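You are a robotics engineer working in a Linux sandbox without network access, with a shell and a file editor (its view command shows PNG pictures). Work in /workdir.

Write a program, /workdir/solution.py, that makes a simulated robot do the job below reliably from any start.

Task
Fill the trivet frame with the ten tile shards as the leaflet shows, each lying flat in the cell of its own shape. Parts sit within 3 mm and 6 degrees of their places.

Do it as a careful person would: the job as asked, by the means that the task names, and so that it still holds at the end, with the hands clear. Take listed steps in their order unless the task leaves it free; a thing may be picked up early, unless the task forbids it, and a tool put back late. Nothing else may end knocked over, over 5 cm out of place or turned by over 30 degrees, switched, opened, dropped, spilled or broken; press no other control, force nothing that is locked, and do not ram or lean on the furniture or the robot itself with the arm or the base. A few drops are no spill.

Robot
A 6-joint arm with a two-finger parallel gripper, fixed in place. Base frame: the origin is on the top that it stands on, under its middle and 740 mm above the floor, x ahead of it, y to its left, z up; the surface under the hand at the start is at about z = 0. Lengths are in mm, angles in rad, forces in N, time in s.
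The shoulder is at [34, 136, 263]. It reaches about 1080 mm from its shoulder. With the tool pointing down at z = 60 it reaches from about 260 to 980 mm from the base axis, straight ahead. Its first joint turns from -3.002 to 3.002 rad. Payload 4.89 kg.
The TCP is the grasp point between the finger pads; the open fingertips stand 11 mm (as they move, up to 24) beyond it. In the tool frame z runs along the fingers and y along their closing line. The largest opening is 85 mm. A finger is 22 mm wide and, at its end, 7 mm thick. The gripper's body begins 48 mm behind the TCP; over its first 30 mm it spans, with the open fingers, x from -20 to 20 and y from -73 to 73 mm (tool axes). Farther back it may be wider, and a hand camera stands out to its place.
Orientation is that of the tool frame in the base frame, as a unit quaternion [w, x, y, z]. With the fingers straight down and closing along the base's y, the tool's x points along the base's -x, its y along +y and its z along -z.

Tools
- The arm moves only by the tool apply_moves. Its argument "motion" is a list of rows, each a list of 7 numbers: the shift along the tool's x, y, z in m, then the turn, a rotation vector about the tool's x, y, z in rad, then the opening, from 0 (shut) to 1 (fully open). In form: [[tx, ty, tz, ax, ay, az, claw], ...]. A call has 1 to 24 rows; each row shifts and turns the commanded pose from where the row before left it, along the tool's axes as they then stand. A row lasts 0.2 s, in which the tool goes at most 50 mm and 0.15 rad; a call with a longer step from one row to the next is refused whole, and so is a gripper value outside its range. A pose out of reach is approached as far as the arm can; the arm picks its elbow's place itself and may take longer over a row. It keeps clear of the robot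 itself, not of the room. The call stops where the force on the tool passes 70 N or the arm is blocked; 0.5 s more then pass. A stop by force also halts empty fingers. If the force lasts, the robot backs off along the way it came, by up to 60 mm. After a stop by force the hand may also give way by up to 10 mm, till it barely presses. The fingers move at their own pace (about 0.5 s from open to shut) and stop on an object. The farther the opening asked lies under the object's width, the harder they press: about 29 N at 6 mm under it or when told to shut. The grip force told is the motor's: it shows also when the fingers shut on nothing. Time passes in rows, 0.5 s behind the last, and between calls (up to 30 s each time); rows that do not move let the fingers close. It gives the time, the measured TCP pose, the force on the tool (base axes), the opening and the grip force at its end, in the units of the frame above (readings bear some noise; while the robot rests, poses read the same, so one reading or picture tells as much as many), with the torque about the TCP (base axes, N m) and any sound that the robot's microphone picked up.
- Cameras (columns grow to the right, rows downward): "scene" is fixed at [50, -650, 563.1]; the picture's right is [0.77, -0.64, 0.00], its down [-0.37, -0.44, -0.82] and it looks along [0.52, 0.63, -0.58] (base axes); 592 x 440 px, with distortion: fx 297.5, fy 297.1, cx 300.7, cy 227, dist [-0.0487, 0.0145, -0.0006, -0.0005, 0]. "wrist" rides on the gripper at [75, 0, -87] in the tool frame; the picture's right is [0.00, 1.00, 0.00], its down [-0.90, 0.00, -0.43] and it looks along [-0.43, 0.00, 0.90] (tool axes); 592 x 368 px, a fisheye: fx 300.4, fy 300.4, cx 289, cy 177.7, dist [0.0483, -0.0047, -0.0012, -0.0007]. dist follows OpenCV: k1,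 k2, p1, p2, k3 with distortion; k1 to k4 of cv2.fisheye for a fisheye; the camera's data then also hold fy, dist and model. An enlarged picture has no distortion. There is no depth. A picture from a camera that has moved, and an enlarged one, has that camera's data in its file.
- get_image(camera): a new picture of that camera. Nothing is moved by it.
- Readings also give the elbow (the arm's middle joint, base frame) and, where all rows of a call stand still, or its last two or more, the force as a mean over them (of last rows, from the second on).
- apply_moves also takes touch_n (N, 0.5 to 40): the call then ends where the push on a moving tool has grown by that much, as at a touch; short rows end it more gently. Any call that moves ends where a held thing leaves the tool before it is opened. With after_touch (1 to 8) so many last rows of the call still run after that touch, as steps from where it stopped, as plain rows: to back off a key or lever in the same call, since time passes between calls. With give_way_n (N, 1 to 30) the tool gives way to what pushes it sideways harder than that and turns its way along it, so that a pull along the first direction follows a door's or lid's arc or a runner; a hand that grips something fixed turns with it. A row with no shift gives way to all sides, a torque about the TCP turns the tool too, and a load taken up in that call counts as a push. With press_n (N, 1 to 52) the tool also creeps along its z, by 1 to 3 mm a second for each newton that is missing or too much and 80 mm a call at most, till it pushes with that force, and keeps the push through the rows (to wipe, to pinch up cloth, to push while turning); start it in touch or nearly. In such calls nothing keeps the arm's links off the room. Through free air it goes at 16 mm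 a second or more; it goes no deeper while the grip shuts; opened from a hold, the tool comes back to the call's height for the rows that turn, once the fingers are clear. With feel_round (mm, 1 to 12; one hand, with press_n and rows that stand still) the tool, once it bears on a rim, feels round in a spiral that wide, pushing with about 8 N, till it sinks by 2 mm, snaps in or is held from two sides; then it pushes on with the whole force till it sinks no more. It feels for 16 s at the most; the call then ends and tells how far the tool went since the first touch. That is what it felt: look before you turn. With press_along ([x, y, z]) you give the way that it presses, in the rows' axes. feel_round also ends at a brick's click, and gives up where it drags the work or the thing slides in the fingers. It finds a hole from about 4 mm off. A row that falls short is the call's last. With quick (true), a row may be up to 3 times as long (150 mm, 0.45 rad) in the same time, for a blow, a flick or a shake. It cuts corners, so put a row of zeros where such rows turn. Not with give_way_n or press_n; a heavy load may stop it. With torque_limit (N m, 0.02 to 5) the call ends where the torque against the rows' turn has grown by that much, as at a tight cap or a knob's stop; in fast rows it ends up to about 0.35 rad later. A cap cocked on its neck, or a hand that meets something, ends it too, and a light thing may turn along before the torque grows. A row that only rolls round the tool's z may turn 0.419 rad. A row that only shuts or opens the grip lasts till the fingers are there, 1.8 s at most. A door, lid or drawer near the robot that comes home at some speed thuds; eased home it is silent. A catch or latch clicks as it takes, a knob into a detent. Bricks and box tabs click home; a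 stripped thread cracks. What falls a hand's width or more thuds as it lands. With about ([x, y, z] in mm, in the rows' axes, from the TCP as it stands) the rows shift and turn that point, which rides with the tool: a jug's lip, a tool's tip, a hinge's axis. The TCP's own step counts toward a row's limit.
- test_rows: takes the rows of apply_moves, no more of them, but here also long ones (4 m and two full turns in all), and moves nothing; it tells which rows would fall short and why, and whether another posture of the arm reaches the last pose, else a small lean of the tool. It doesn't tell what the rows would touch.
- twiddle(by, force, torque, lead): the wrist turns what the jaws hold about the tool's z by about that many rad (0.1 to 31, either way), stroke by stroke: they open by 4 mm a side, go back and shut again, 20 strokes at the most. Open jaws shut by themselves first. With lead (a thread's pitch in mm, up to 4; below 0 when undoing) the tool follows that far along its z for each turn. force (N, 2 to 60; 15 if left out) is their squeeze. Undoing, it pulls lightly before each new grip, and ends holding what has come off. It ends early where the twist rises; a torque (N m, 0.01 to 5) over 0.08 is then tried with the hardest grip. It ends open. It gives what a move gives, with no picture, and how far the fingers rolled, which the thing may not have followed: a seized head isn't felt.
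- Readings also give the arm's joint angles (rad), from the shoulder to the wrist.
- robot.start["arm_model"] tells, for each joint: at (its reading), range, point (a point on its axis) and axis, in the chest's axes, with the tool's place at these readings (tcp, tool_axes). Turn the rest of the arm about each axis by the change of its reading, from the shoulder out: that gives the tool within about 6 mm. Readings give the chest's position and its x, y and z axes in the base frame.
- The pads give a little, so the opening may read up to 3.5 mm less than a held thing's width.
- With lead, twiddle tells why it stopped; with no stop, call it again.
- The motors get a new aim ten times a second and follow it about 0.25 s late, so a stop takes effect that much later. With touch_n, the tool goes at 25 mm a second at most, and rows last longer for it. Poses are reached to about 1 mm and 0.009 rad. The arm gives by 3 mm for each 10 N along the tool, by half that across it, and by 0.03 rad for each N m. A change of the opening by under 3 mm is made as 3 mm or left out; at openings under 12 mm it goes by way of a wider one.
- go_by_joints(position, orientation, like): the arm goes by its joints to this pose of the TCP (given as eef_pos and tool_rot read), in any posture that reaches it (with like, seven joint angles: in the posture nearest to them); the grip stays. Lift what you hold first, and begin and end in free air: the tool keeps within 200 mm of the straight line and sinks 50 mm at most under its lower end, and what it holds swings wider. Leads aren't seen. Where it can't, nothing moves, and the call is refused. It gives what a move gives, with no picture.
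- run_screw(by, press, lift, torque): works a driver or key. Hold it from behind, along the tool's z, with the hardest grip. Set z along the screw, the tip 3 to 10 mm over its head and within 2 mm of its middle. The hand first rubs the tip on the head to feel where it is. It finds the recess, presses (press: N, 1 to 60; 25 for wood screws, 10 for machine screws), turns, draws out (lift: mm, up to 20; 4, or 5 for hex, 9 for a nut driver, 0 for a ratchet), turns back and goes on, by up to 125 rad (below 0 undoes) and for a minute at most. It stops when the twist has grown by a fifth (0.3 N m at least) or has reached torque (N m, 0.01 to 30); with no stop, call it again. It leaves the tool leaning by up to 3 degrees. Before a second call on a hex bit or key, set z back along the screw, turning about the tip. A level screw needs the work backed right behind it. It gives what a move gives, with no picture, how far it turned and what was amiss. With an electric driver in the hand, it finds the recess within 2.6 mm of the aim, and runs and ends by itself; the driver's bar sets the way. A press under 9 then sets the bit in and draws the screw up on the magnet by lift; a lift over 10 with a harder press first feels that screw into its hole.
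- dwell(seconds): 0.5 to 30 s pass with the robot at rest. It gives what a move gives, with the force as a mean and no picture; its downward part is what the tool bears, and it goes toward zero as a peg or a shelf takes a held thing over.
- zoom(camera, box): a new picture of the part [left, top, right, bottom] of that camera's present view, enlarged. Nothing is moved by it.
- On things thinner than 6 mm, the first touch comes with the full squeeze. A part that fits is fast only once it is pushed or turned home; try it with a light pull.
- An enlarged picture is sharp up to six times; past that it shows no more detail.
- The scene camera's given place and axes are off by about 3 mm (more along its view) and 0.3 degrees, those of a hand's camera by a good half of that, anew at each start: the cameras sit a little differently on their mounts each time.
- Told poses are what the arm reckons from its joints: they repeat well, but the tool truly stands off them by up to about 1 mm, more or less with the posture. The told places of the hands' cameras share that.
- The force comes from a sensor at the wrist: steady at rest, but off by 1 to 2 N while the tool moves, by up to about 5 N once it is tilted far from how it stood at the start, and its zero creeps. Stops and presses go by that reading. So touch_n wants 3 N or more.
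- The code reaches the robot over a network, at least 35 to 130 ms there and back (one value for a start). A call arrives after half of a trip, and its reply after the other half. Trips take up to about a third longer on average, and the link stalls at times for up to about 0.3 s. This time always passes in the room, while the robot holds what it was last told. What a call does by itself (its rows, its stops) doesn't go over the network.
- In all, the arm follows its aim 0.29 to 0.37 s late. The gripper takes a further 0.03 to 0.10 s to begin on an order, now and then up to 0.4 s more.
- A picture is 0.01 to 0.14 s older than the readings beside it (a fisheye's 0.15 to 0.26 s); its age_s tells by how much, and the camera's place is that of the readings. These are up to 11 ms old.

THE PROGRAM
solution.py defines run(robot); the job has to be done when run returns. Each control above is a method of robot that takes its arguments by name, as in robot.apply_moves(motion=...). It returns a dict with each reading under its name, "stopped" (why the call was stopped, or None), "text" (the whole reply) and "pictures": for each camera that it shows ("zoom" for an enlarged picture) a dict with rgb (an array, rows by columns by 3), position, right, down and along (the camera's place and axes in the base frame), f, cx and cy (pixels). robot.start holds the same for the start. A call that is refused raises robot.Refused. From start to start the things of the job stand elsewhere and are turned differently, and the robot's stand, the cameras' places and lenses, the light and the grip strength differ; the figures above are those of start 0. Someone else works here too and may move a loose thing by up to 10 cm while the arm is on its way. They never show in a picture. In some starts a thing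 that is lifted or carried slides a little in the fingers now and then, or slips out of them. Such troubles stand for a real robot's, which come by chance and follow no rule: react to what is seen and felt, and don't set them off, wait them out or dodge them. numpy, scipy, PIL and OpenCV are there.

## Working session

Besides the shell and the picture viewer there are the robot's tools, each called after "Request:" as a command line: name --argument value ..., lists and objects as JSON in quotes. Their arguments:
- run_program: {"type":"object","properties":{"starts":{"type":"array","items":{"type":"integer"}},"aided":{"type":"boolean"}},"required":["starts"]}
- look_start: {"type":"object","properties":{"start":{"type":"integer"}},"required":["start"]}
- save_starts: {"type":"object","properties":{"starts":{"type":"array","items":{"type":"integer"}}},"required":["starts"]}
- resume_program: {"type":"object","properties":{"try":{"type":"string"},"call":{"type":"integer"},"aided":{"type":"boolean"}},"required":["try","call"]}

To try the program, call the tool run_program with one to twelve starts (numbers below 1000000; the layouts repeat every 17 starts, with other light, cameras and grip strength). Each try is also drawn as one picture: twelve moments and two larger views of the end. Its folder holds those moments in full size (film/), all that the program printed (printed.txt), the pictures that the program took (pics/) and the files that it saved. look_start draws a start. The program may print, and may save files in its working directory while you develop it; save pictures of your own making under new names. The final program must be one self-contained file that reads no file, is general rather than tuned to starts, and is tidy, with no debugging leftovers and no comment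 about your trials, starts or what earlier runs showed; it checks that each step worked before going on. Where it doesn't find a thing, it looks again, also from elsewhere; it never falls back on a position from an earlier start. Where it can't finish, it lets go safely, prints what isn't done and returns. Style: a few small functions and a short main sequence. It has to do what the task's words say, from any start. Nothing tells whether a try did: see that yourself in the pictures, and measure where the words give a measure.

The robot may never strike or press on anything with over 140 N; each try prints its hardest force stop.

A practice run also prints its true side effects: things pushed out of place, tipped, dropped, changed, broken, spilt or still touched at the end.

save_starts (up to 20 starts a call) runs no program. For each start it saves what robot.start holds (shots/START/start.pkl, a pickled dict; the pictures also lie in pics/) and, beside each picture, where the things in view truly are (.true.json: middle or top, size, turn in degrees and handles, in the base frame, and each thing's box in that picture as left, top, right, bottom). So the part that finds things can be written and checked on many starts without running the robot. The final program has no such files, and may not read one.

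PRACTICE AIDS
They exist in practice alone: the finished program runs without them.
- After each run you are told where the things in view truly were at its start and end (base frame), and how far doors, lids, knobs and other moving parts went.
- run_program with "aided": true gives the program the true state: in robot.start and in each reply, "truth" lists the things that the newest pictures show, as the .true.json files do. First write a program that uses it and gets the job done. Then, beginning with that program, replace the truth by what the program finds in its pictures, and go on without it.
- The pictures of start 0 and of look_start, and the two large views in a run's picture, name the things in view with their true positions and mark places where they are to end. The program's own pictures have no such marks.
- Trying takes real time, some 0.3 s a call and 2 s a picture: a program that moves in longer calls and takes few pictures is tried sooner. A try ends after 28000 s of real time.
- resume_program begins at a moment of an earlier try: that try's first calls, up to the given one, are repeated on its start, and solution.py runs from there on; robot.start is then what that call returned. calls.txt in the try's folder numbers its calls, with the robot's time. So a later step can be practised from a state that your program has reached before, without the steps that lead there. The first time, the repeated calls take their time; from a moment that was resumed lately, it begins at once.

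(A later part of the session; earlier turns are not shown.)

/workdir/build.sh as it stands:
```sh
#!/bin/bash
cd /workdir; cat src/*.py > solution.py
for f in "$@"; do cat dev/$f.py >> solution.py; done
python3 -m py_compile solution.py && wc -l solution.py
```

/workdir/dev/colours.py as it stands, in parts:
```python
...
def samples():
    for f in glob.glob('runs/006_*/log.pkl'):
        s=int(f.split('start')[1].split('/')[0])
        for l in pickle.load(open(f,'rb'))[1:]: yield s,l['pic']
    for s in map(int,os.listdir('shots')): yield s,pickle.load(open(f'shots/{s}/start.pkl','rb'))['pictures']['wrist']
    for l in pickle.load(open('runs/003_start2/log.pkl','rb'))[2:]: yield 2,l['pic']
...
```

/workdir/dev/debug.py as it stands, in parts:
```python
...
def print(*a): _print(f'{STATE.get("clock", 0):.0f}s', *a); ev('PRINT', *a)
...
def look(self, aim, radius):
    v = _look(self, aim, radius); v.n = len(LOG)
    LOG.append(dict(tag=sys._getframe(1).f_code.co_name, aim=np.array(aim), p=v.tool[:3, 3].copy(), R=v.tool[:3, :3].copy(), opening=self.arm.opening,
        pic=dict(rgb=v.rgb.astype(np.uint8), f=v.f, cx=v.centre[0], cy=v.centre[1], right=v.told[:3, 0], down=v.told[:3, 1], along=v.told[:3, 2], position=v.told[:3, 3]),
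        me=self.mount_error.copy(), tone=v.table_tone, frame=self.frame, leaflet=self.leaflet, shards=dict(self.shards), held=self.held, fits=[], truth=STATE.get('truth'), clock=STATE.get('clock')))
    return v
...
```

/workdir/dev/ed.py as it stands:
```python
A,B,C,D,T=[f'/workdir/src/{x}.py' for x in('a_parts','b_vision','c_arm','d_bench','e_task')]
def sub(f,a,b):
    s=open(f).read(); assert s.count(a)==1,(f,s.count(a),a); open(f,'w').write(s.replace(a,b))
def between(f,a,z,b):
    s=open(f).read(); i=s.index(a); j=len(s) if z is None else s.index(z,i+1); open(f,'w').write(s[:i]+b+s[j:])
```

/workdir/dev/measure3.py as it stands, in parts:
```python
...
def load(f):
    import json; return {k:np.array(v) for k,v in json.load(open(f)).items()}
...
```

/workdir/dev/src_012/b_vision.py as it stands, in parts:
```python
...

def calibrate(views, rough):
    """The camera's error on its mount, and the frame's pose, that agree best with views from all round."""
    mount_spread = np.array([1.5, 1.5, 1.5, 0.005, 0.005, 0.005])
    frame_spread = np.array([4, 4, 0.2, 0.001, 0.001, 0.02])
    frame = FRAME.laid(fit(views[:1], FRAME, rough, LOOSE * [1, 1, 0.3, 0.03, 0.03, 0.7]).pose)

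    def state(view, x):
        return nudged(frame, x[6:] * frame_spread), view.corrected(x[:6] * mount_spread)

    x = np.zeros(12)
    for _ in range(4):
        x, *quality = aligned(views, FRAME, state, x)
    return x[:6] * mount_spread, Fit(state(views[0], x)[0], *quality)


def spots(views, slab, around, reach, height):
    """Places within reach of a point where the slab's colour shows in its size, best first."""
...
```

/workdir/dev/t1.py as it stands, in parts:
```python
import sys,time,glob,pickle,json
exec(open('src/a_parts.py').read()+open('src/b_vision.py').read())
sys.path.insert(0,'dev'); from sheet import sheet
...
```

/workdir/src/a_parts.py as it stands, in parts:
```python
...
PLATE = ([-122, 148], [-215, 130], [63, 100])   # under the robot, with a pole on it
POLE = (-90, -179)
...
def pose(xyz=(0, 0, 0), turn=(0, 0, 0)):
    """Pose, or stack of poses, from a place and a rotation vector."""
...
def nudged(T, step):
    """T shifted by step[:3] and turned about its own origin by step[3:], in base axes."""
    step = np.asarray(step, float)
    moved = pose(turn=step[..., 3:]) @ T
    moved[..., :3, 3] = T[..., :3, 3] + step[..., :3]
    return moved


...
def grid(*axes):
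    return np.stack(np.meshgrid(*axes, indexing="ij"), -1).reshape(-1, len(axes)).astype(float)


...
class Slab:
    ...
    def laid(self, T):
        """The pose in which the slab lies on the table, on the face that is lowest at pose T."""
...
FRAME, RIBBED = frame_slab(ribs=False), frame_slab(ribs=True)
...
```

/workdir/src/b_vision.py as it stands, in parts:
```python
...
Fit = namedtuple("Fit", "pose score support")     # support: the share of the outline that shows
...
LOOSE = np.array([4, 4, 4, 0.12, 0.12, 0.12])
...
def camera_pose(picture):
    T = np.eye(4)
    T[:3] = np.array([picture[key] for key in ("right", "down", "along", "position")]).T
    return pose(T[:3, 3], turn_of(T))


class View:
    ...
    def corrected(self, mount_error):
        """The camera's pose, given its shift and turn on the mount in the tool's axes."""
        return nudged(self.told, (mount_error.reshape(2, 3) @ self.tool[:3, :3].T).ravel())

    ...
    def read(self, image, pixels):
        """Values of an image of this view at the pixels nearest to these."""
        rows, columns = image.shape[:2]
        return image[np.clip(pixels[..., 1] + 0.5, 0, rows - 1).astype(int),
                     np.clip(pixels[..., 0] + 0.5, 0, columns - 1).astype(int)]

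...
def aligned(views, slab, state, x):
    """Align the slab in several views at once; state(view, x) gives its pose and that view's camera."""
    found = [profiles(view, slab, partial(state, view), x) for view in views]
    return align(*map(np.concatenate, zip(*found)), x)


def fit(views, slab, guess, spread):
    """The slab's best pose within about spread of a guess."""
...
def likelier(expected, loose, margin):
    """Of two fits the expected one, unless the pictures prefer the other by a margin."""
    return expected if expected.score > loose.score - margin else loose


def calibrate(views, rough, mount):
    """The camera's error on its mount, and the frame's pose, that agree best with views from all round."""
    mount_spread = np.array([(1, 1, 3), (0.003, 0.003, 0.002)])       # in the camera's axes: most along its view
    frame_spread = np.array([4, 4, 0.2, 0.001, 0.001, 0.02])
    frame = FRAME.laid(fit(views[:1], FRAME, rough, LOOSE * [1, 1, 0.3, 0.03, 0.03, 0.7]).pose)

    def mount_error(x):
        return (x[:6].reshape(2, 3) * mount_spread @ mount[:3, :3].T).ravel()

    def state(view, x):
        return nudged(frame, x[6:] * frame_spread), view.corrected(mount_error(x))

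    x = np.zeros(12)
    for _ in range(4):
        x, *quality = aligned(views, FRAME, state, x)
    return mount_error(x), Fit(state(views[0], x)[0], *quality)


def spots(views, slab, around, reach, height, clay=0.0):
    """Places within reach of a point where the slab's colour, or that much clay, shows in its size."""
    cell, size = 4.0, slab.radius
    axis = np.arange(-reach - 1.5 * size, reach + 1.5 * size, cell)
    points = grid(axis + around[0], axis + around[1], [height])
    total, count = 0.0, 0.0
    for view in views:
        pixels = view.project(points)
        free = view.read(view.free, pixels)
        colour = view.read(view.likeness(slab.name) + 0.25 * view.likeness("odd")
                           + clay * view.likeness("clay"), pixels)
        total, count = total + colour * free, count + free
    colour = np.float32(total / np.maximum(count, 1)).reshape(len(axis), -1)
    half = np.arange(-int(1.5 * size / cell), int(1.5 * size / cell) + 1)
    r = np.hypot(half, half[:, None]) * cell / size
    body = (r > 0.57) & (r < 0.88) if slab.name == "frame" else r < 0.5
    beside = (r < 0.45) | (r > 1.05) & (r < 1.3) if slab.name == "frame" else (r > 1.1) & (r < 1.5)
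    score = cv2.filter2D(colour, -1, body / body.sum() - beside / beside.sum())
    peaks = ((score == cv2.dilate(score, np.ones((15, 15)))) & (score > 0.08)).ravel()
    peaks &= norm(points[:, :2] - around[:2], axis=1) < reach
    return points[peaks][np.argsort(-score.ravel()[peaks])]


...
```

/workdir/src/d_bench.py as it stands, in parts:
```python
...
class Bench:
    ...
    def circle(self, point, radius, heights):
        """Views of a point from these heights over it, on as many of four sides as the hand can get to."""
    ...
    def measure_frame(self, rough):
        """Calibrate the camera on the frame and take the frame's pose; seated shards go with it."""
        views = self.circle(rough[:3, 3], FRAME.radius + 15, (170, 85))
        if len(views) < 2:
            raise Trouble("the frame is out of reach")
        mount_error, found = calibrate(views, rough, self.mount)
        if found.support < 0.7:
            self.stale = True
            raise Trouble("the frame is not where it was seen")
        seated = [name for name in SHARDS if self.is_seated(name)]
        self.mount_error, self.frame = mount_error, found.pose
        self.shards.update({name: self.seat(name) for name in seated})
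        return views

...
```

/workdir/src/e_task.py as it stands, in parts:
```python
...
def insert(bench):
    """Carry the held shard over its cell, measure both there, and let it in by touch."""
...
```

```bash
cd /workdir && python3 - <<'E'
exec(open('dev/ed.py').read())
between(B,"def calibrate(","def spots(",'''def calibrate(views, rough):
    """The camera's error on its mount, and the frame's pose, that agree best with views from all round."""
    mount_spread = np.array([1, 1, 3, 0.003, 0.003, 0.002])
    frame_spread = np.array([4, 4, 0.2, 0.001, 0.001, 0.02])
    frame = FRAME.laid(fit(views[:1], FRAME, rough, LOOSE * [1, 1, 0.3, 0.03, 0.03, 0.7]).pose)

    def state(view, x):
        return nudged(frame, x[6:] * frame_spread), view.corrected(x[:6] * mount_spread)

    x = np.zeros(12)
    for _ in range(4):
        x, *quality = aligned(views, FRAME, state, x)
    return x[:6] * mount_spread, Fit(state(views[0], x)[0], *quality)


''')
sub(D,"calibrate(views, rough, self.mount)","calibrate(views, rough)")
sub(B,'''        """The camera's pose, given its shift and turn on the mount in the tool's axes."""
        return nudged(self.told, (mount_error.reshape(2, 3) @ self.tool[:3, :3].T).ravel())''','''        """The camera's pose, given its shift and turn on the mount in its own axes."""
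        return self.told @ pose(mount_error[:3], mount_error[3:])''')
E
grep -n "\.tool\b" src/b_vision.py; grep -n "view\.tool\|v\.tool" src/*.py dev/debug.py; python3 - <<'E'
import pickle,numpy as np
L=pickle.load(open('/workdir/runs/015_start316/log.pkl','rb'))
A=np.array([l['R'].T@l['pic']['along'] for l in L]); print(A.min(0),A.max(0))
A=np.array([l['R'].T@l['pic']['right'] for l in L]); print(A.min(0),A.max(0))
E
```

```text
43:        self.tool, self.told = tool, camera_pose(picture)
dev/debug.py:14:    LOG.append(dict(tag=sys._getframe(1).f_code.co_name, aim=np.array(aim), p=v.tool[:3, 3].copy(), R=v.tool[:3, :3].copy(), opening=self.arm.opening,
[-0.43292735 -0.0042537   0.90142604] [-0.42740897  0.00310998  0.90405839]
[-0.00485656  0.999988   -0.00360306] [6.94386443e-04 9.99999984e-01 3.70048912e-03]
```

```bash
cd /workdir && python3 - <<'E'
exec(open('dev/ed.py').read())
sub(B,"self.tool, self.told = tool, camera_pose(picture)","self.told = camera_pose(picture)")
sub('dev/debug.py',"p=v.tool[:3, 3].copy(), R=v.tool[:3, :3].copy()","p=self.arm.tool[:3, 3].copy(), R=self.arm.tool[:3, :3].copy()")
E
cat > dev/t21.py <<'E'
import pickle,sys,numpy as np,cv2
exec(open('src/a_parts.py').read()); sys.path.insert(0,'dev'); from sheet import sheet
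ims=[]
for s in (0,3,7,8,10,12,15,16,21):
    st=pickle.load(open(f'shots/{s}/start.pkl','rb')); p=st['pictures']['scene']; im=p['rgb'][:,:,::-1].copy()
    R=np.array([p['right'],p['down'],p['along']]); K=np.array([[p['f'],0,p['cx']],[0,p.get('fy',p['f']),p['cy']],[0,0,1]])
    P=np.r_[grid(*PLATE),[[*POLE,z] for z in range(100,900,60)]]; loc=(P-p['position'])@R.T; loc=loc[loc[:,2]>50]
    u=cv2.projectPoints(loc,np.zeros(3),np.zeros(3),K,np.array(p.get('dist',[0]*5),float))[0][:,0]
    for q in u: cv2.circle(im,tuple(np.int32(q.clip(-5000,5000)).tolist()),3,(0,255,0),-1)
    cv2.putText(im,str(s),(10,30),0,1,(0,0,255),2); ims.append(im); print(s,p['position'],st['chest position'] if 'chest position' in st else '')
cv2.imwrite('view/a.png',np.vstack([np.hstack([cv2.resize(i,(520,386)) for i in ims[k:k+3]]) for k in (0,3,6)]))
E
python3 dev/t21.py
```

```text
0 [  50.  -650.   563.1] [0.1, 0.0, 263.0]
3 [400.  500.  723.1] [-0.0, 0.0, 262.9]
7 [400.  650.  563.1] [0.0, -0.0, 262.8]
8 [  50.  -650.   563.1] [-0.2, 0.0, 263.0]
10 [  50. -650.  563.] [0.2, -0.1, 262.9]
12 [  50. -650.  563.] [0.0, -0.3, 263.0]
15 [400.  500.  723.1] [0.0, 0.0, 263.1]
16 [ 220. -650.  723.] [0.2, 0.3, 263.1]
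21 [ 400. -650.  563.] [0.0, -0.0, 262.9]
```

View /workdir/view/a.png

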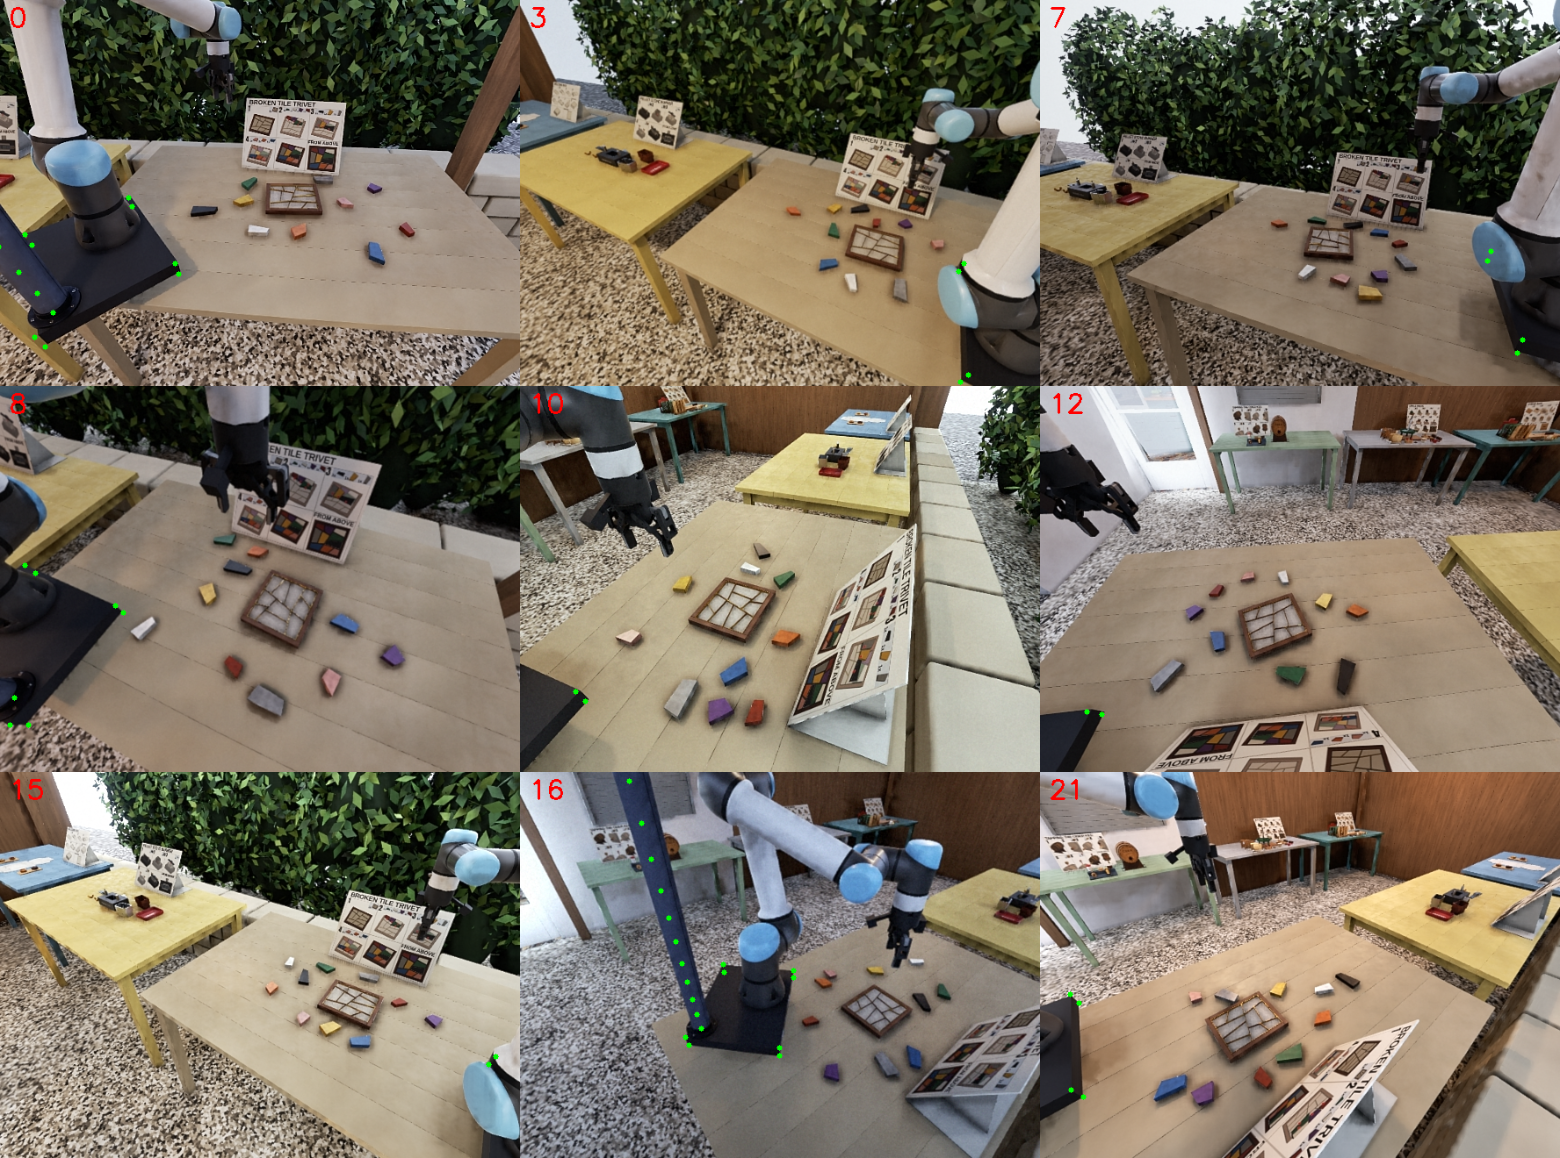

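```bash
cd /workdir && ./build.sh debug
```

```text
1386 solution.py
```

Request:
run_program --starts '[1010,1013,1014,1018,1011,1005,1006,1012,1003,1017,1019,1009]'

```text
start 1010: the program ran to its end; ended at 365 s after 293 calls; force stops 0; side effects: none; picture: runs/016_start1010/film.png
truly, at the start (base frame, mm): trivet frame middle [654.0, -226.0, 11.0], turned -76.0 degrees; red tile shard middle [407.0, -313.0, 9.0], turned -129.0 degrees; purple tile shard middle [444.0, -92.0, 9.0], turned -151.0 degrees; white tile shard middle [666.0, -23.0, 9.0], turned -98.0 degrees; green tile shard middle [759.0, -383.0, 9.0], turned 174.0 degrees; grey tile shard middle [383.0, -197.0, 9.0], turned 41.0 degrees; yellow tile shard middle [468.0, -5.0, 9.0], turned -66.0 degrees; black tile shard middle [599.0, -397.0, 9.0], turned 34.0 degrees; blue tile shard middle [491.0, -371.0, 9.0], turned -1.0 degrees; orange tile shard middle [901.0, -293.0, 9.0], turned 162.0 degrees; pink tile shard middle [560.0, -35.0, 9.0], turned 170.0 degrees; leaflet middle [539.0, -566.0, 133.0], turned -179.0 degrees
truly, at the end (base frame, mm): trivet frame middle [654.0, -226.0, 11.0], turned -76.0 degrees; red tile shard middle [693.0, -160.0, 25.0], turned -76.0 degrees; purple tile shard middle [700.0, -208.0, 25.0], turned -76.0 degrees; white tile shard middle [718.0, -259.0, 25.0], turned -76.0 degrees; green tile shard middle [687.0, -259.0, 25.0], turned -76.0 degrees; grey tile shard middle [643.0, -167.0, 25.0], turned -76.0 degrees; yellow tile shard middle [651.0, -206.0, 25.0], turned -76.0 degrees; black tile shard middle [653.0, -265.0, 25.0], turned -76.0 degrees; blue tile shard middle [595.0, -194.0, 25.0], turned -76.0 degrees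; orange tile shard middle [608.0, -252.0, 25.0], turned -76.0 degrees; pink tile shard middle [617.0, -291.0, 25.0], turned -76.0 degrees; leaflet middle [539.0, -566.0, 133.0], turned -179.0 degrees
365s All ten shards lie in their cells.

start 1013: the program ran to its end; ended at 328 s after 284 calls; force stops 0; side effects: none; picture: runs/016_start1013/film.png
truly, at the start (base frame, mm): trivet frame middle [513.0, -331.0, 11.0], turned 177.0 degrees; red tile shard middle [259.0, -507.0, 9.0], turned -163.0 degrees; purple tile shard middle [241.0, -434.0, 9.0], turned 139.0 degrees; white tile shard middle [693.0, -300.0, 9.0], turned 86.0 degrees; green tile shard middle [679.0, -421.0, 9.0], turned -27.0 degrees; grey tile shard middle [236.0, -346.0, 9.0], turned 95.0 degrees; yellow tile shard middle [548.0, -130.0, 9.0], turned 113.0 degrees; black tile shard middle [806.0, -287.0, 9.0], turned -139.0 degrees; blue tile shard middle [332.0, -426.0, 9.0], turned -39.0 degrees; orange tile shard middle [458.0, -505.0, 9.0], turned -84.0 degrees; pink tile shard middle [328.0, -122.0, 9.0], turned -91.0 degrees
truly, at the end (base frame, mm): trivet frame middle [513.0, -331.0, 11.0], turned 177.0 degrees; red tile shard middle [565.0, -387.0, 25.0], turned 177.0 degrees; purple tile shard middle [518.0, -380.0, 25.0], turned 177.0 degrees; white tile shard middle [463.0, -383.0, 25.0], turned 177.0 degrees; green tile shard middle [471.0, -352.0, 25.0], turned 177.0 degrees; grey tile shard middle [573.0, -336.0, 25.0], turned 177.0 degrees; yellow tile shard middle [533.0, -334.0, 25.0], turned 177.0 degrees; black tile shard middle [477.0, -318.0, 25.0], turned 177.0 degrees; blue tile shard middle [560.0, -284.0, 25.0], turned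 177.0 degrees; orange tile shard middle [502.0, -281.0, 25.0], turned 177.0 degrees; pink tile shard middle [461.0, -277.0, 25.0], turned 177.0 degrees; leaflet middle [465.0, -680.0, 133.0], turned 178.0 degrees
328s All ten shards lie in their cells.

start 1014: the program ran to its end; ended at 383 s after 315 calls; force stops 0; side effects: none; picture: runs/016_start1014/film.png
truly, at the start (base frame, mm): trivet frame middle [356.0, -270.0, 11.0], turned 176.0 degrees; red tile shard middle [95.0, -258.0, 9.0], turned 49.0 degrees; purple tile shard middle [194.0, -276.0, 9.0], turned -88.0 degrees; white tile shard middle [513.0, -447.0, 9.0], turned 166.0 degrees; green tile shard middle [522.0, -128.0, 9.0], turned 28.0 degrees; grey tile shard middle [189.0, -427.0, 9.0], turned 7.0 degrees; yellow tile shard middle [359.0, -429.0, 9.0], turned -94.0 degrees; black tile shard middle [646.0, -222.0, 9.0], turned -114.0 degrees; blue tile shard middle [63.0, -420.0, 9.0], turned 128.0 degrees; orange tile shard middle [532.0, -338.0, 9.0], turned 70.0 degrees; pink tile shard middle [404.0, -118.0, 9.0], turned -25.0 degrees
truly, at the end (base frame, mm): trivet frame middle [356.0, -270.0, 11.0], turned 176.0 degrees; red tile shard middle [407.0, -326.0, 25.0], turned 176.0 degrees; purple tile shard middle [359.0, -318.0, 25.0], turned 176.0 degrees; white tile shard middle [303.0, -319.0, 25.0], turned 175.0 degrees; green tile shard middle [314.0, -289.0, 25.0], turned 176.0 degrees; grey tile shard middle [416.0, -278.0, 25.0], turned 176.0 degrees; yellow tile shard middle [376.0, -273.0, 25.0], turned 176.0 degrees; black tile shard middle [320.0, -256.0, 25.0], turned 176.0 degrees; blue tile shard middle [404.0, -224.0, 25.0],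 turned 176.0 degrees; orange tile shard middle [347.0, -219.0, 25.0], turned 176.0 degrees; pink tile shard middle [307.0, -214.0, 25.0], turned 175.0 degrees; leaflet middle [334.0, -630.0, 133.0], turned -180.0 degrees
383s All ten shards lie in their cells.

start 1018: the program ran to its end; ended at 394 s after 308 calls; force stops 0; side effects: none; picture: runs/016_start1018/film.png
truly, at the start (base frame, mm): trivet frame middle [572.0, -275.0, 11.0], turned -178.0 degrees; red tile shard middle [424.0, -378.0, 9.0], turned -117.0 degrees; purple tile shard middle [304.0, -360.0, 9.0], turned 73.0 degrees; white tile shard middle [890.0, -362.0, 9.0], turned 112.0 degrees; green tile shard middle [746.0, -416.0, 9.0], turned -6.0 degrees; grey tile shard middle [567.0, -459.0, 9.0], turned 107.0 degrees; yellow tile shard middle [585.0, -120.0, 9.0], turned -18.0 degrees; black tile shard middle [785.0, -312.0, 9.0], turned 111.0 degrees; blue tile shard middle [478.0, -128.0, 9.0], turned -147.0 degrees; orange tile shard middle [857.0, -171.0, 9.0], turned 92.0 degrees; pink tile shard middle [681.0, -102.0, 9.0], turned -100.0 degrees; leaflet middle [574.0, -627.0, 133.0], turned -177.0 degrees
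truly, at the end (base frame, mm): trivet frame middle [572.0, -275.0, 11.0], turned -178.0 degrees; red tile shard middle [628.0, -326.0, 25.0], turned -178.0 degrees; purple tile shard middle [581.0, -324.0, 25.0], turned -178.0 degrees; white tile shard middle [526.0, -331.0, 25.0], turned -178.0 degrees; green tile shard middle [532.0, -299.0, 25.0], turned -178.0 degrees; grey tile shard middle [632.0, -276.0, 25.0], turned -178.0 degrees; yellow tile shard middle [592.0, -276.0, 25.0], turned -178.0 degrees; black tile shard middle [535.0, -266.0, 25.0], turned -178.0 degrees; blue tile shard middle [616.0, -223.0, 25.0], turned -178.0 degrees; orange tile shard middle [557.0, -226.0, 25.0], turned -178.0 degrees; pink tile shard middle [517.0, -225.0, 25.0], turned -178.0 degrees; leaflet middle [574.0, -627.0, 133.0], turned -177.0 degrees
261s pink shard: stopped in row 6: the held thing left the tool
394s All ten shards lie in their cells.

start 1011: the program ran to its end; ended at 659 s after 552 calls; force stops 0; side effects: none; picture: runs/016_start1011/film.png
truly, at the start (base frame, mm): trivet frame middle [355.0, -585.0, 11.0], turned -6.0 degrees; red tile shard middle [147.0, -529.0, 9.0], turned -102.0 degrees; purple tile shard middle [320.0, -896.0, 9.0], turned -33.0 degrees; white tile shard middle [149.0, -257.0, 9.0], turned 167.0 degrees; green tile shard middle [528.0, -303.0, 9.0], turned 114.0 degrees; grey tile shard middle [113.0, -632.0, 9.0], turned -2.0 degrees; yellow tile shard middle [312.0, -365.0, 9.0], turned -33.0 degrees; black tile shard middle [428.0, -406.0, 9.0], turned 88.0 degrees; blue tile shard middle [364.0, -759.0, 9.0], turned 73.0 degrees; orange tile shard middle [520.0, -436.0, 9.0], turned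 -84.0 degrees; pink tile shard middle [201.0, -755.0, 9.0], turned -12.0 degrees; leaflet middle [680.0, -509.0, 133.0], turned -91.0 degrees
truly, at the end (base frame, mm): trivet frame middle [355.0, -590.0, 11.0], turned -6.0 degrees; red tile shard middle [307.0, -530.0, 25.0], turned -6.0 degrees; purple tile shard middle [352.0, -540.0, 25.0], turned -6.0 degrees; white tile shard middle [410.0, -541.0, 25.0], turned -6.0 degrees; green tile shard middle [397.0, -571.0, 25.0], turned -6.0 degrees; grey tile shard middle [295.0, -580.0, 25.0], turned -6.0 degrees; yellow tile shard middle [336.0, -586.0, 25.0], turned -5.0 degrees; black tile shard middle [391.0, -605.0, 25.0], turned -7.0 degrees; blue tile shard middle [305.0, -634.0, 25.0], turned -6.0 degrees; orange tile shard middle [362.0, -641.0, 25.0], turned -7.0 degrees; pink tile shard middle [402.0, -647.0, 25.0], turned -6.0 degrees; leaflet middle [680.0, -509.0, 133.0], turned -91.0 degrees
64s green shard: stopped in row 4: the held thing left the tool
105s green shard: stopped in row 4: the held thing left the tool
298s black shard: stopped in row 9: the held thing left the tool
352s black shard: it keeps moving
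372s black shard: it keeps moving
392s black shard: it keeps moving
437s black shard: the frame has moved
658s All ten shards lie in their cells.

start 1005: the program ran to its end; ended at 412 s after 335 calls; force stops 0; side effects: none; picture: runs/016_start1005/film.png
truly, at the start (base frame, mm): trivet frame middle [464.0, -294.0, 11.0], turned 179.0 degrees; red tile shard middle [389.0, -137.0, 9.0], turned -177.0 degrees; purple tile shard middle [581.0, -488.0, 9.0], turned -19.0 degrees; white tile shard middle [644.0, -235.0, 9.0], turned -25.0 degrees; green tile shard middle [803.0, -312.0, 9.0], turned -106.0 degrees; grey tile shard middle [377.0, -472.0, 9.0], turned 110.0 degrees; yellow tile shard middle [511.0, -133.0, 9.0], turned 173.0 degrees; black tile shard middle [650.0, -333.0, 9.0], turned -167.0 degrees; blue tile shard middle [257.0, -307.0, 9.0], turned 24.0 degrees; orange tile shard middle [754.0, -459.0, 9.0], turned -108.0 degrees; pink tile shard middle [112.0, -280.0, 9.0], turned 32.0 degrees
truly, at the end (base frame, mm): trivet frame middle [464.0, -294.0, 11.0], turned 179.0 degrees; red tile shard middle [518.0, -348.0, 25.0], turned 179.0 degrees; purple tile shard middle [471.0, -342.0, 25.0], turned 179.0 degrees; white tile shard middle [414.0, -346.0, 25.0], turned 178.0 degrees; green tile shard middle [423.0, -316.0, 25.0], turned 179.0 degrees; grey tile shard middle [524.0, -297.0, 25.0], turned 179.0 degrees; yellow tile shard middle [484.0, -296.0, 25.0], turned 179.0 degrees; black tile shard middle [428.0, -283.0, 25.0], turned 179.0 degrees; blue tile shard middle [510.0, -245.0, 25.0], turned 180.0 degrees; orange tile shard middle [452.0, -243.0, 25.0], turned 179.0 degrees; pink tile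 shard middle [412.0, -241.0, 25.0], turned 179.0 degrees; leaflet middle [501.0, -653.0, 133.0], turned -179.0 degrees
412s All ten shards lie in their cells.

start 1006: the program ran to its end; ended at 584 s after 440 calls; force stops 0; side effects: none; picture: runs/016_start1006/film.png
truly, at the start (base frame, mm): trivet frame middle [415.0, -260.0, 11.0], turned -176.0 degrees; red tile shard middle [437.0, -402.0, 9.0], turned -77.0 degrees; purple tile shard middle [325.0, -449.0, 9.0], turned -128.0 degrees; white tile shard middle [446.0, -61.0, 9.0], turned -57.0 degrees; green tile shard middle [585.0, -274.0, 9.0], turned -70.0 degrees; grey tile shard middle [305.0, -105.0, 9.0], turned 11.0 degrees; yellow tile shard middle [630.0, -414.0, 9.0], turned -11.0 degrees; black tile shard middle [530.0, -461.0, 9.0], turned -142.0 degrees; blue tile shard middle [545.0, -96.0, 9.0], turned 33.0 degrees; orange tile shard middle [781.0, -309.0, 9.0], turned 145.0 degrees; pink tile shard middle [194.0, -383.0, 9.0], turned 33.0 degrees; leaflet middle [454.0, -626.0, 133.0], turned -179.0 degrees
truly, at the end (base frame, mm): trivet frame middle [415.0, -260.0, 11.0], turned -176.0 degrees; red tile shard middle [473.0, -308.0, 25.0], turned -175.0 degrees; purple tile shard middle [426.0, -308.0, 25.0], turned -176.0 degrees; white tile shard middle [371.0, -317.0, 25.0], turned -175.0 degrees; green tile shard middle [377.0, -288.0, 25.0], turned -176.0 degrees; grey tile shard middle [476.0, -259.0, 25.0], turned -176.0 degrees; yellow tile shard middle [435.0, -260.0, 25.0], turned -176.0 degrees; black tile shard middle [376.0, -252.0, 25.0], turned -175.0 degrees; blue tile shard middle [456.0, -208.0, 25.0], turned -176.0 degrees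; orange tile shard middle [399.0, -212.0, 25.0], turned -176.0 degrees; pink tile shard middle [358.0, -213.0, 25.0], turned -175.0 degrees; leaflet middle [454.0, -626.0, 133.0], turned -179.0 degrees
373s orange shard: stopped in row 6: the held thing left the tool
418s orange shard: the fingers did not close on it
507s blue shard: stopped in row 4: the held thing left the tool
584s All ten shards lie in their cells.

start 1012: the program ran to its end; ended at 497 s after 391 calls; force stops 0; side effects: none; picture: runs/016_start1012/film.png
truly, at the start (base frame, mm): trivet frame middle [623.0, -140.0, 11.0], turned 118.0 degrees; red tile shard middle [459.0, -458.0, 9.0], turned 73.0 degrees; purple tile shard middle [78.0, -427.0, 9.0], turned 19.0 degrees; white tile shard middle [803.0, -456.0, 9.0], turned 67.0 degrees; green tile shard middle [629.0, -512.0, 9.0], turned -4.0 degrees; grey tile shard middle [291.0, -261.0, 9.0], turned -91.0 degrees; yellow tile shard middle [422.0, -354.0, 9.0], turned 169.0 degrees; black tile shard middle [603.0, -403.0, 9.0], turned 51.0 degrees; blue tile shard middle [208.0, -395.0, 9.0], turned -37.0 degrees; orange tile shard middle [711.0, -326.0, 9.0], turned -159.0 degrees; pink tile shard middle [454.0, -204.0, 9.0], turned -154.0 degrees; leaflet middle [455.0, -668.0, 133.0], turned -179.0 degrees
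truly, at the end (base frame, mm): trivet frame middle [624.0, -140.0, 11.0], turned 118.0 degrees; red tile shard middle [603.0, -213.0, 25.0], turned 118.0 degrees; purple tile shard middle [585.0, -169.0, 25.0], turned 118.0 degrees; white tile shard middle [553.0, -122.0, 25.0], turned 118.0 degrees; green tile shard middle [585.0, -114.0, 25.0], turned 118.0 degrees; grey tile shard middle [649.0, -194.0, 25.0], turned 118.0 degrees; yellow tile shard middle [631.0, -158.0, 25.0], turned 118.0 degrees; black tile shard middle [616.0, -102.0, 25.0], turned 118.0 degrees; blue tile shard middle [689.0, -156.0, 25.0], turned 118.0 degrees; orange tile shard middle [663.0, -104.0, 25.0], turned 117.0 degrees; pink tile shard middle [645.0, -67.0, 25.0], turned 117.0 degrees
497s All ten shards lie in their cells.

start 1003: the program ran to its end; ended at 642 s after 488 calls; force stops 0; side effects: none; picture: runs/016_start1003/film.png
truly, at the start (base frame, mm): trivet frame middle [623.0, -119.0, 11.0], turned -41.0 degrees; red tile shard middle [784.0, -472.0, 9.0], turned 71.0 degrees; purple tile shard middle [911.0, -274.0, 9.0], turned -85.0 degrees; white tile shard middle [422.0, -172.0, 9.0], turned 137.0 degrees; green tile shard middle [568.0, 67.0, 9.0], turned 14.0 degrees; grey tile shard middle [813.0, -108.0, 9.0], turned -129.0 degrees; yellow tile shard middle [480.0, -19.0, 9.0], turned -87.0 degrees; black tile shard middle [341.0, 23.0, 9.0], turned 141.0 degrees; blue tile shard middle [618.0, -462.0, 9.0], turned -146.0 degrees; orange tile shard middle [518.0, -257.0, 9.0], turned -11.0 degrees; pink tile shard middle [744.0, -260.0, 9.0], turned 74.0 degrees
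truly, at the end (base frame, mm): trivet frame middle [623.0, -119.0, 11.0], turned -41.0 degrees; red tile shard middle [617.0, -43.0, 25.0], turned -41.0 degrees; purple tile shard middle [650.0, -78.0, 25.0], turned -42.0 degrees; white tile shard middle [694.0, -110.0, 25.0], turned -41.0 degrees; green tile shard middle [669.0, -129.0, 25.0], turned -41.0 degrees; grey tile shard middle [579.0, -77.0, 25.0], turned -42.0 degrees; yellow tile shard middle [609.0, -105.0, 25.0], turned -42.0 degrees; black tile shard middle [643.0, -153.0, 25.0], turned -42.0 degrees; blue tile shard middle [556.0, -125.0, 25.0], turned -42.0 degrees; orange tile shard middle [599.0, -165.0, 25.0], turned -42.0 degrees; pink tile shard middle [629.0, -193.0, 25.0], turned -41.0 degrees; leaflet middle [835.0, 104.0, 133.0], turned -50.0 degrees
84s white shard: stopped in row 5: the held thing left the tool
642s All ten shards lie in their cells.

start 1017: the program ran to its end; ended at 509 s after 394 calls; force stops 0; side effects: none; picture: runs/016_start1017/film.png
truly, at the start (base frame, mm): trivet frame middle [363.0, -530.0, 11.0], turned -91.0 degrees; red tile shard middle [203.0, -444.0, 9.0], turned 34.0 degrees; purple tile shard middle [396.0, -212.0, 9.0], turned -5.0 degrees; white tile shard middle [545.0, -678.0, 9.0], turned -21.0 degrees; green tile shard middle [369.0, -824.0, 9.0], turned -178.0 degrees; grey tile shard middle [311.0, -349.0, 9.0], turned 82.0 degrees; yellow tile shard middle [177.0, -703.0, 9.0], turned -92.0 degrees; black tile shard middle [184.0, -556.0, 9.0], turned -154.0 degrees; blue tile shard middle [540.0, -436.0, 9.0], turned 26.0 degrees; orange tile shard middle [448.0, -891.0, 9.0], turned -171.0 degrees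; pink tile shard middle [584.0, -580.0, 9.0], turned 3.0 degrees; leaflet middle [14.0, -588.0, 133.0], turned 90.0 degrees
truly, at the end (base frame, mm): trivet frame middle [363.0, -530.0, 11.0], turned -91.0 degrees; red tile shard middle [417.0, -477.0, 25.0], turned -92.0 degrees; purple tile shard middle [412.0, -524.0, 25.0], turned -91.0 degrees; white tile shard middle [415.0, -581.0, 25.0], turned -92.0 degrees; green tile shard middle [385.0, -571.0, 25.0], turned -91.0 degrees; grey tile shard middle [368.0, -470.0, 25.0], turned -92.0 degrees; yellow tile shard middle [365.0, -510.0, 25.0], turned -92.0 degrees; black tile shard middle [351.0, -568.0, 25.0], turned -91.0 degrees; blue tile shard middle [315.0, -484.0, 25.0], turned -91.0 degrees; orange tile shard middle [312.0, -542.0, 25.0], turned -92.0 degrees; pink tile shard middle [310.0, -583.0, 25.0], turned -92.0 degrees; leaflet middle [14.0, -588.0, 133.0], turned 90.0 degrees
236s yellow shard: stopped in row 5: the held thing left the tool
334s pink shard: the fingers did not close on it
509s All ten shards lie in their cells.

start 1019: the program ran to its end; ended at 440 s after 336 calls; force stops 0; side effects: none; picture: runs/016_start1019/film.png
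truly, at the start (base frame, mm): trivet frame middle [462.0, 61.0, 11.0], turned -134.0 degrees; red tile shard middle [230.0, -27.0, 9.0], turned 38.0 degrees; purple tile shard middle [299.0, -210.0, 9.0], turned -85.0 degrees; white tile shard middle [683.0, 386.0, 9.0], turned -166.0 degrees; green tile shard middle [737.0, 196.0, 9.0], turned 84.0 degrees; grey tile shard middle [460.0, -167.0, 9.0], turned -150.0 degrees; yellow tile shard middle [491.0, 290.0, 9.0], turned -71.0 degrees; black tile shard middle [639.0, 122.0, 9.0], turned 97.0 degrees; blue tile shard middle [551.0, -126.0, 9.0], turned 77.0 degrees; orange tile shard middle [267.0, 185.0, 9.0], turned 135.0 degrees; pink tile shard middle [296.0, 248.0, 9.0], turned -57.0 degrees; leaflet middle [717.0, -179.0, 133.0], turned -135.0 degrees
truly, at the end (base frame, mm): trivet frame middle [462.0, 61.0, 11.0], turned -134.0 degrees; red tile shard middle [539.0, 64.0, 25.0], turned -135.0 degrees; purple tile shard middle [502.0, 32.0, 25.0], turned -134.0 degrees; white tile shard middle [466.0, -10.0, 25.0], turned -135.0 degrees; green tile shard middle [451.0, 15.0, 25.0], turned -134.0 degrees; grey tile shard middle [507.0, 102.0, 25.0], turned -134.0 degrees; yellow tile shard middle [478.0, 73.0, 25.0], turned -134.0 degrees; black tile shard middle [428.0, 41.0, 25.0], turned -135.0 degrees; blue tile shard middle [458.0, 128.0, 25.0], turned -134.0 degrees; orange tile shard middle [417.0, 86.0, 25.0], turned -134.0 degrees; pink tile shard middle [388.0, 58.0, 25.0], turned -133.0 degrees; leaflet middle [717.0, -179.0, 133.0], turned -135.0 degrees
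440s All ten shards lie in their cells.

start 1009: the program ran to its end; ended at 432 s after 331 calls; force stops 0; side effects: none; picture: runs/016_start1009/film.png
truly, at the start (base frame, mm): trivet frame middle [525.0, -307.0, 11.0], turned -178.0 degrees; red tile shard middle [323.0, -359.0, 9.0], turned 34.0 degrees; purple tile shard middle [308.0, -268.0, 9.0], turned -56.0 degrees; white tile shard middle [711.0, -90.0, 9.0], turned 69.0 degrees; green tile shard middle [862.0, -490.0, 9.0], turned 116.0 degrees; grey tile shard middle [157.0, -343.0, 9.0], turned 22.0 degrees; yellow tile shard middle [734.0, -336.0, 9.0], turned 176.0 degrees; black tile shard middle [502.0, -511.0, 9.0], turned 138.0 degrees; blue tile shard middle [292.0, -505.0, 9.0], turned 150.0 degrees; orange tile shard middle [932.0, -334.0, 9.0], turned 119.0 degrees; pink tile shard middle [386.0, -261.0, 9.0], turned -94.0 degrees
truly, at the end (base frame, mm): trivet frame middle [525.0, -308.0, 11.0], turned -178.0 degrees; red tile shard middle [582.0, -359.0, 25.0], turned -178.0 degrees; purple tile shard middle [534.0, -355.0, 25.0], turned -177.0 degrees; white tile shard middle [478.0, -362.0, 25.0], turned -178.0 degrees; green tile shard middle [485.0, -332.0, 25.0], turned -178.0 degrees; grey tile shard middle [586.0, -309.0, 25.0], turned -178.0 degrees; yellow tile shard middle [545.0, -309.0, 25.0], turned -178.0 degrees; black tile shard middle [488.0, -298.0, 25.0], turned -178.0 degrees; blue tile shard middle [568.0, -256.0, 25.0], turned -177.0 degrees; orange tile shard middle [510.0, -258.0, 25.0], turned -179.0 degrees; pink tile shard middle [470.0, -258.0, 25.0], turned -177.0 degrees; leaflet middle [530.0, -684.0, 133.0],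 turned 180.0 degrees
432s All ten shards lie in their cells.
```

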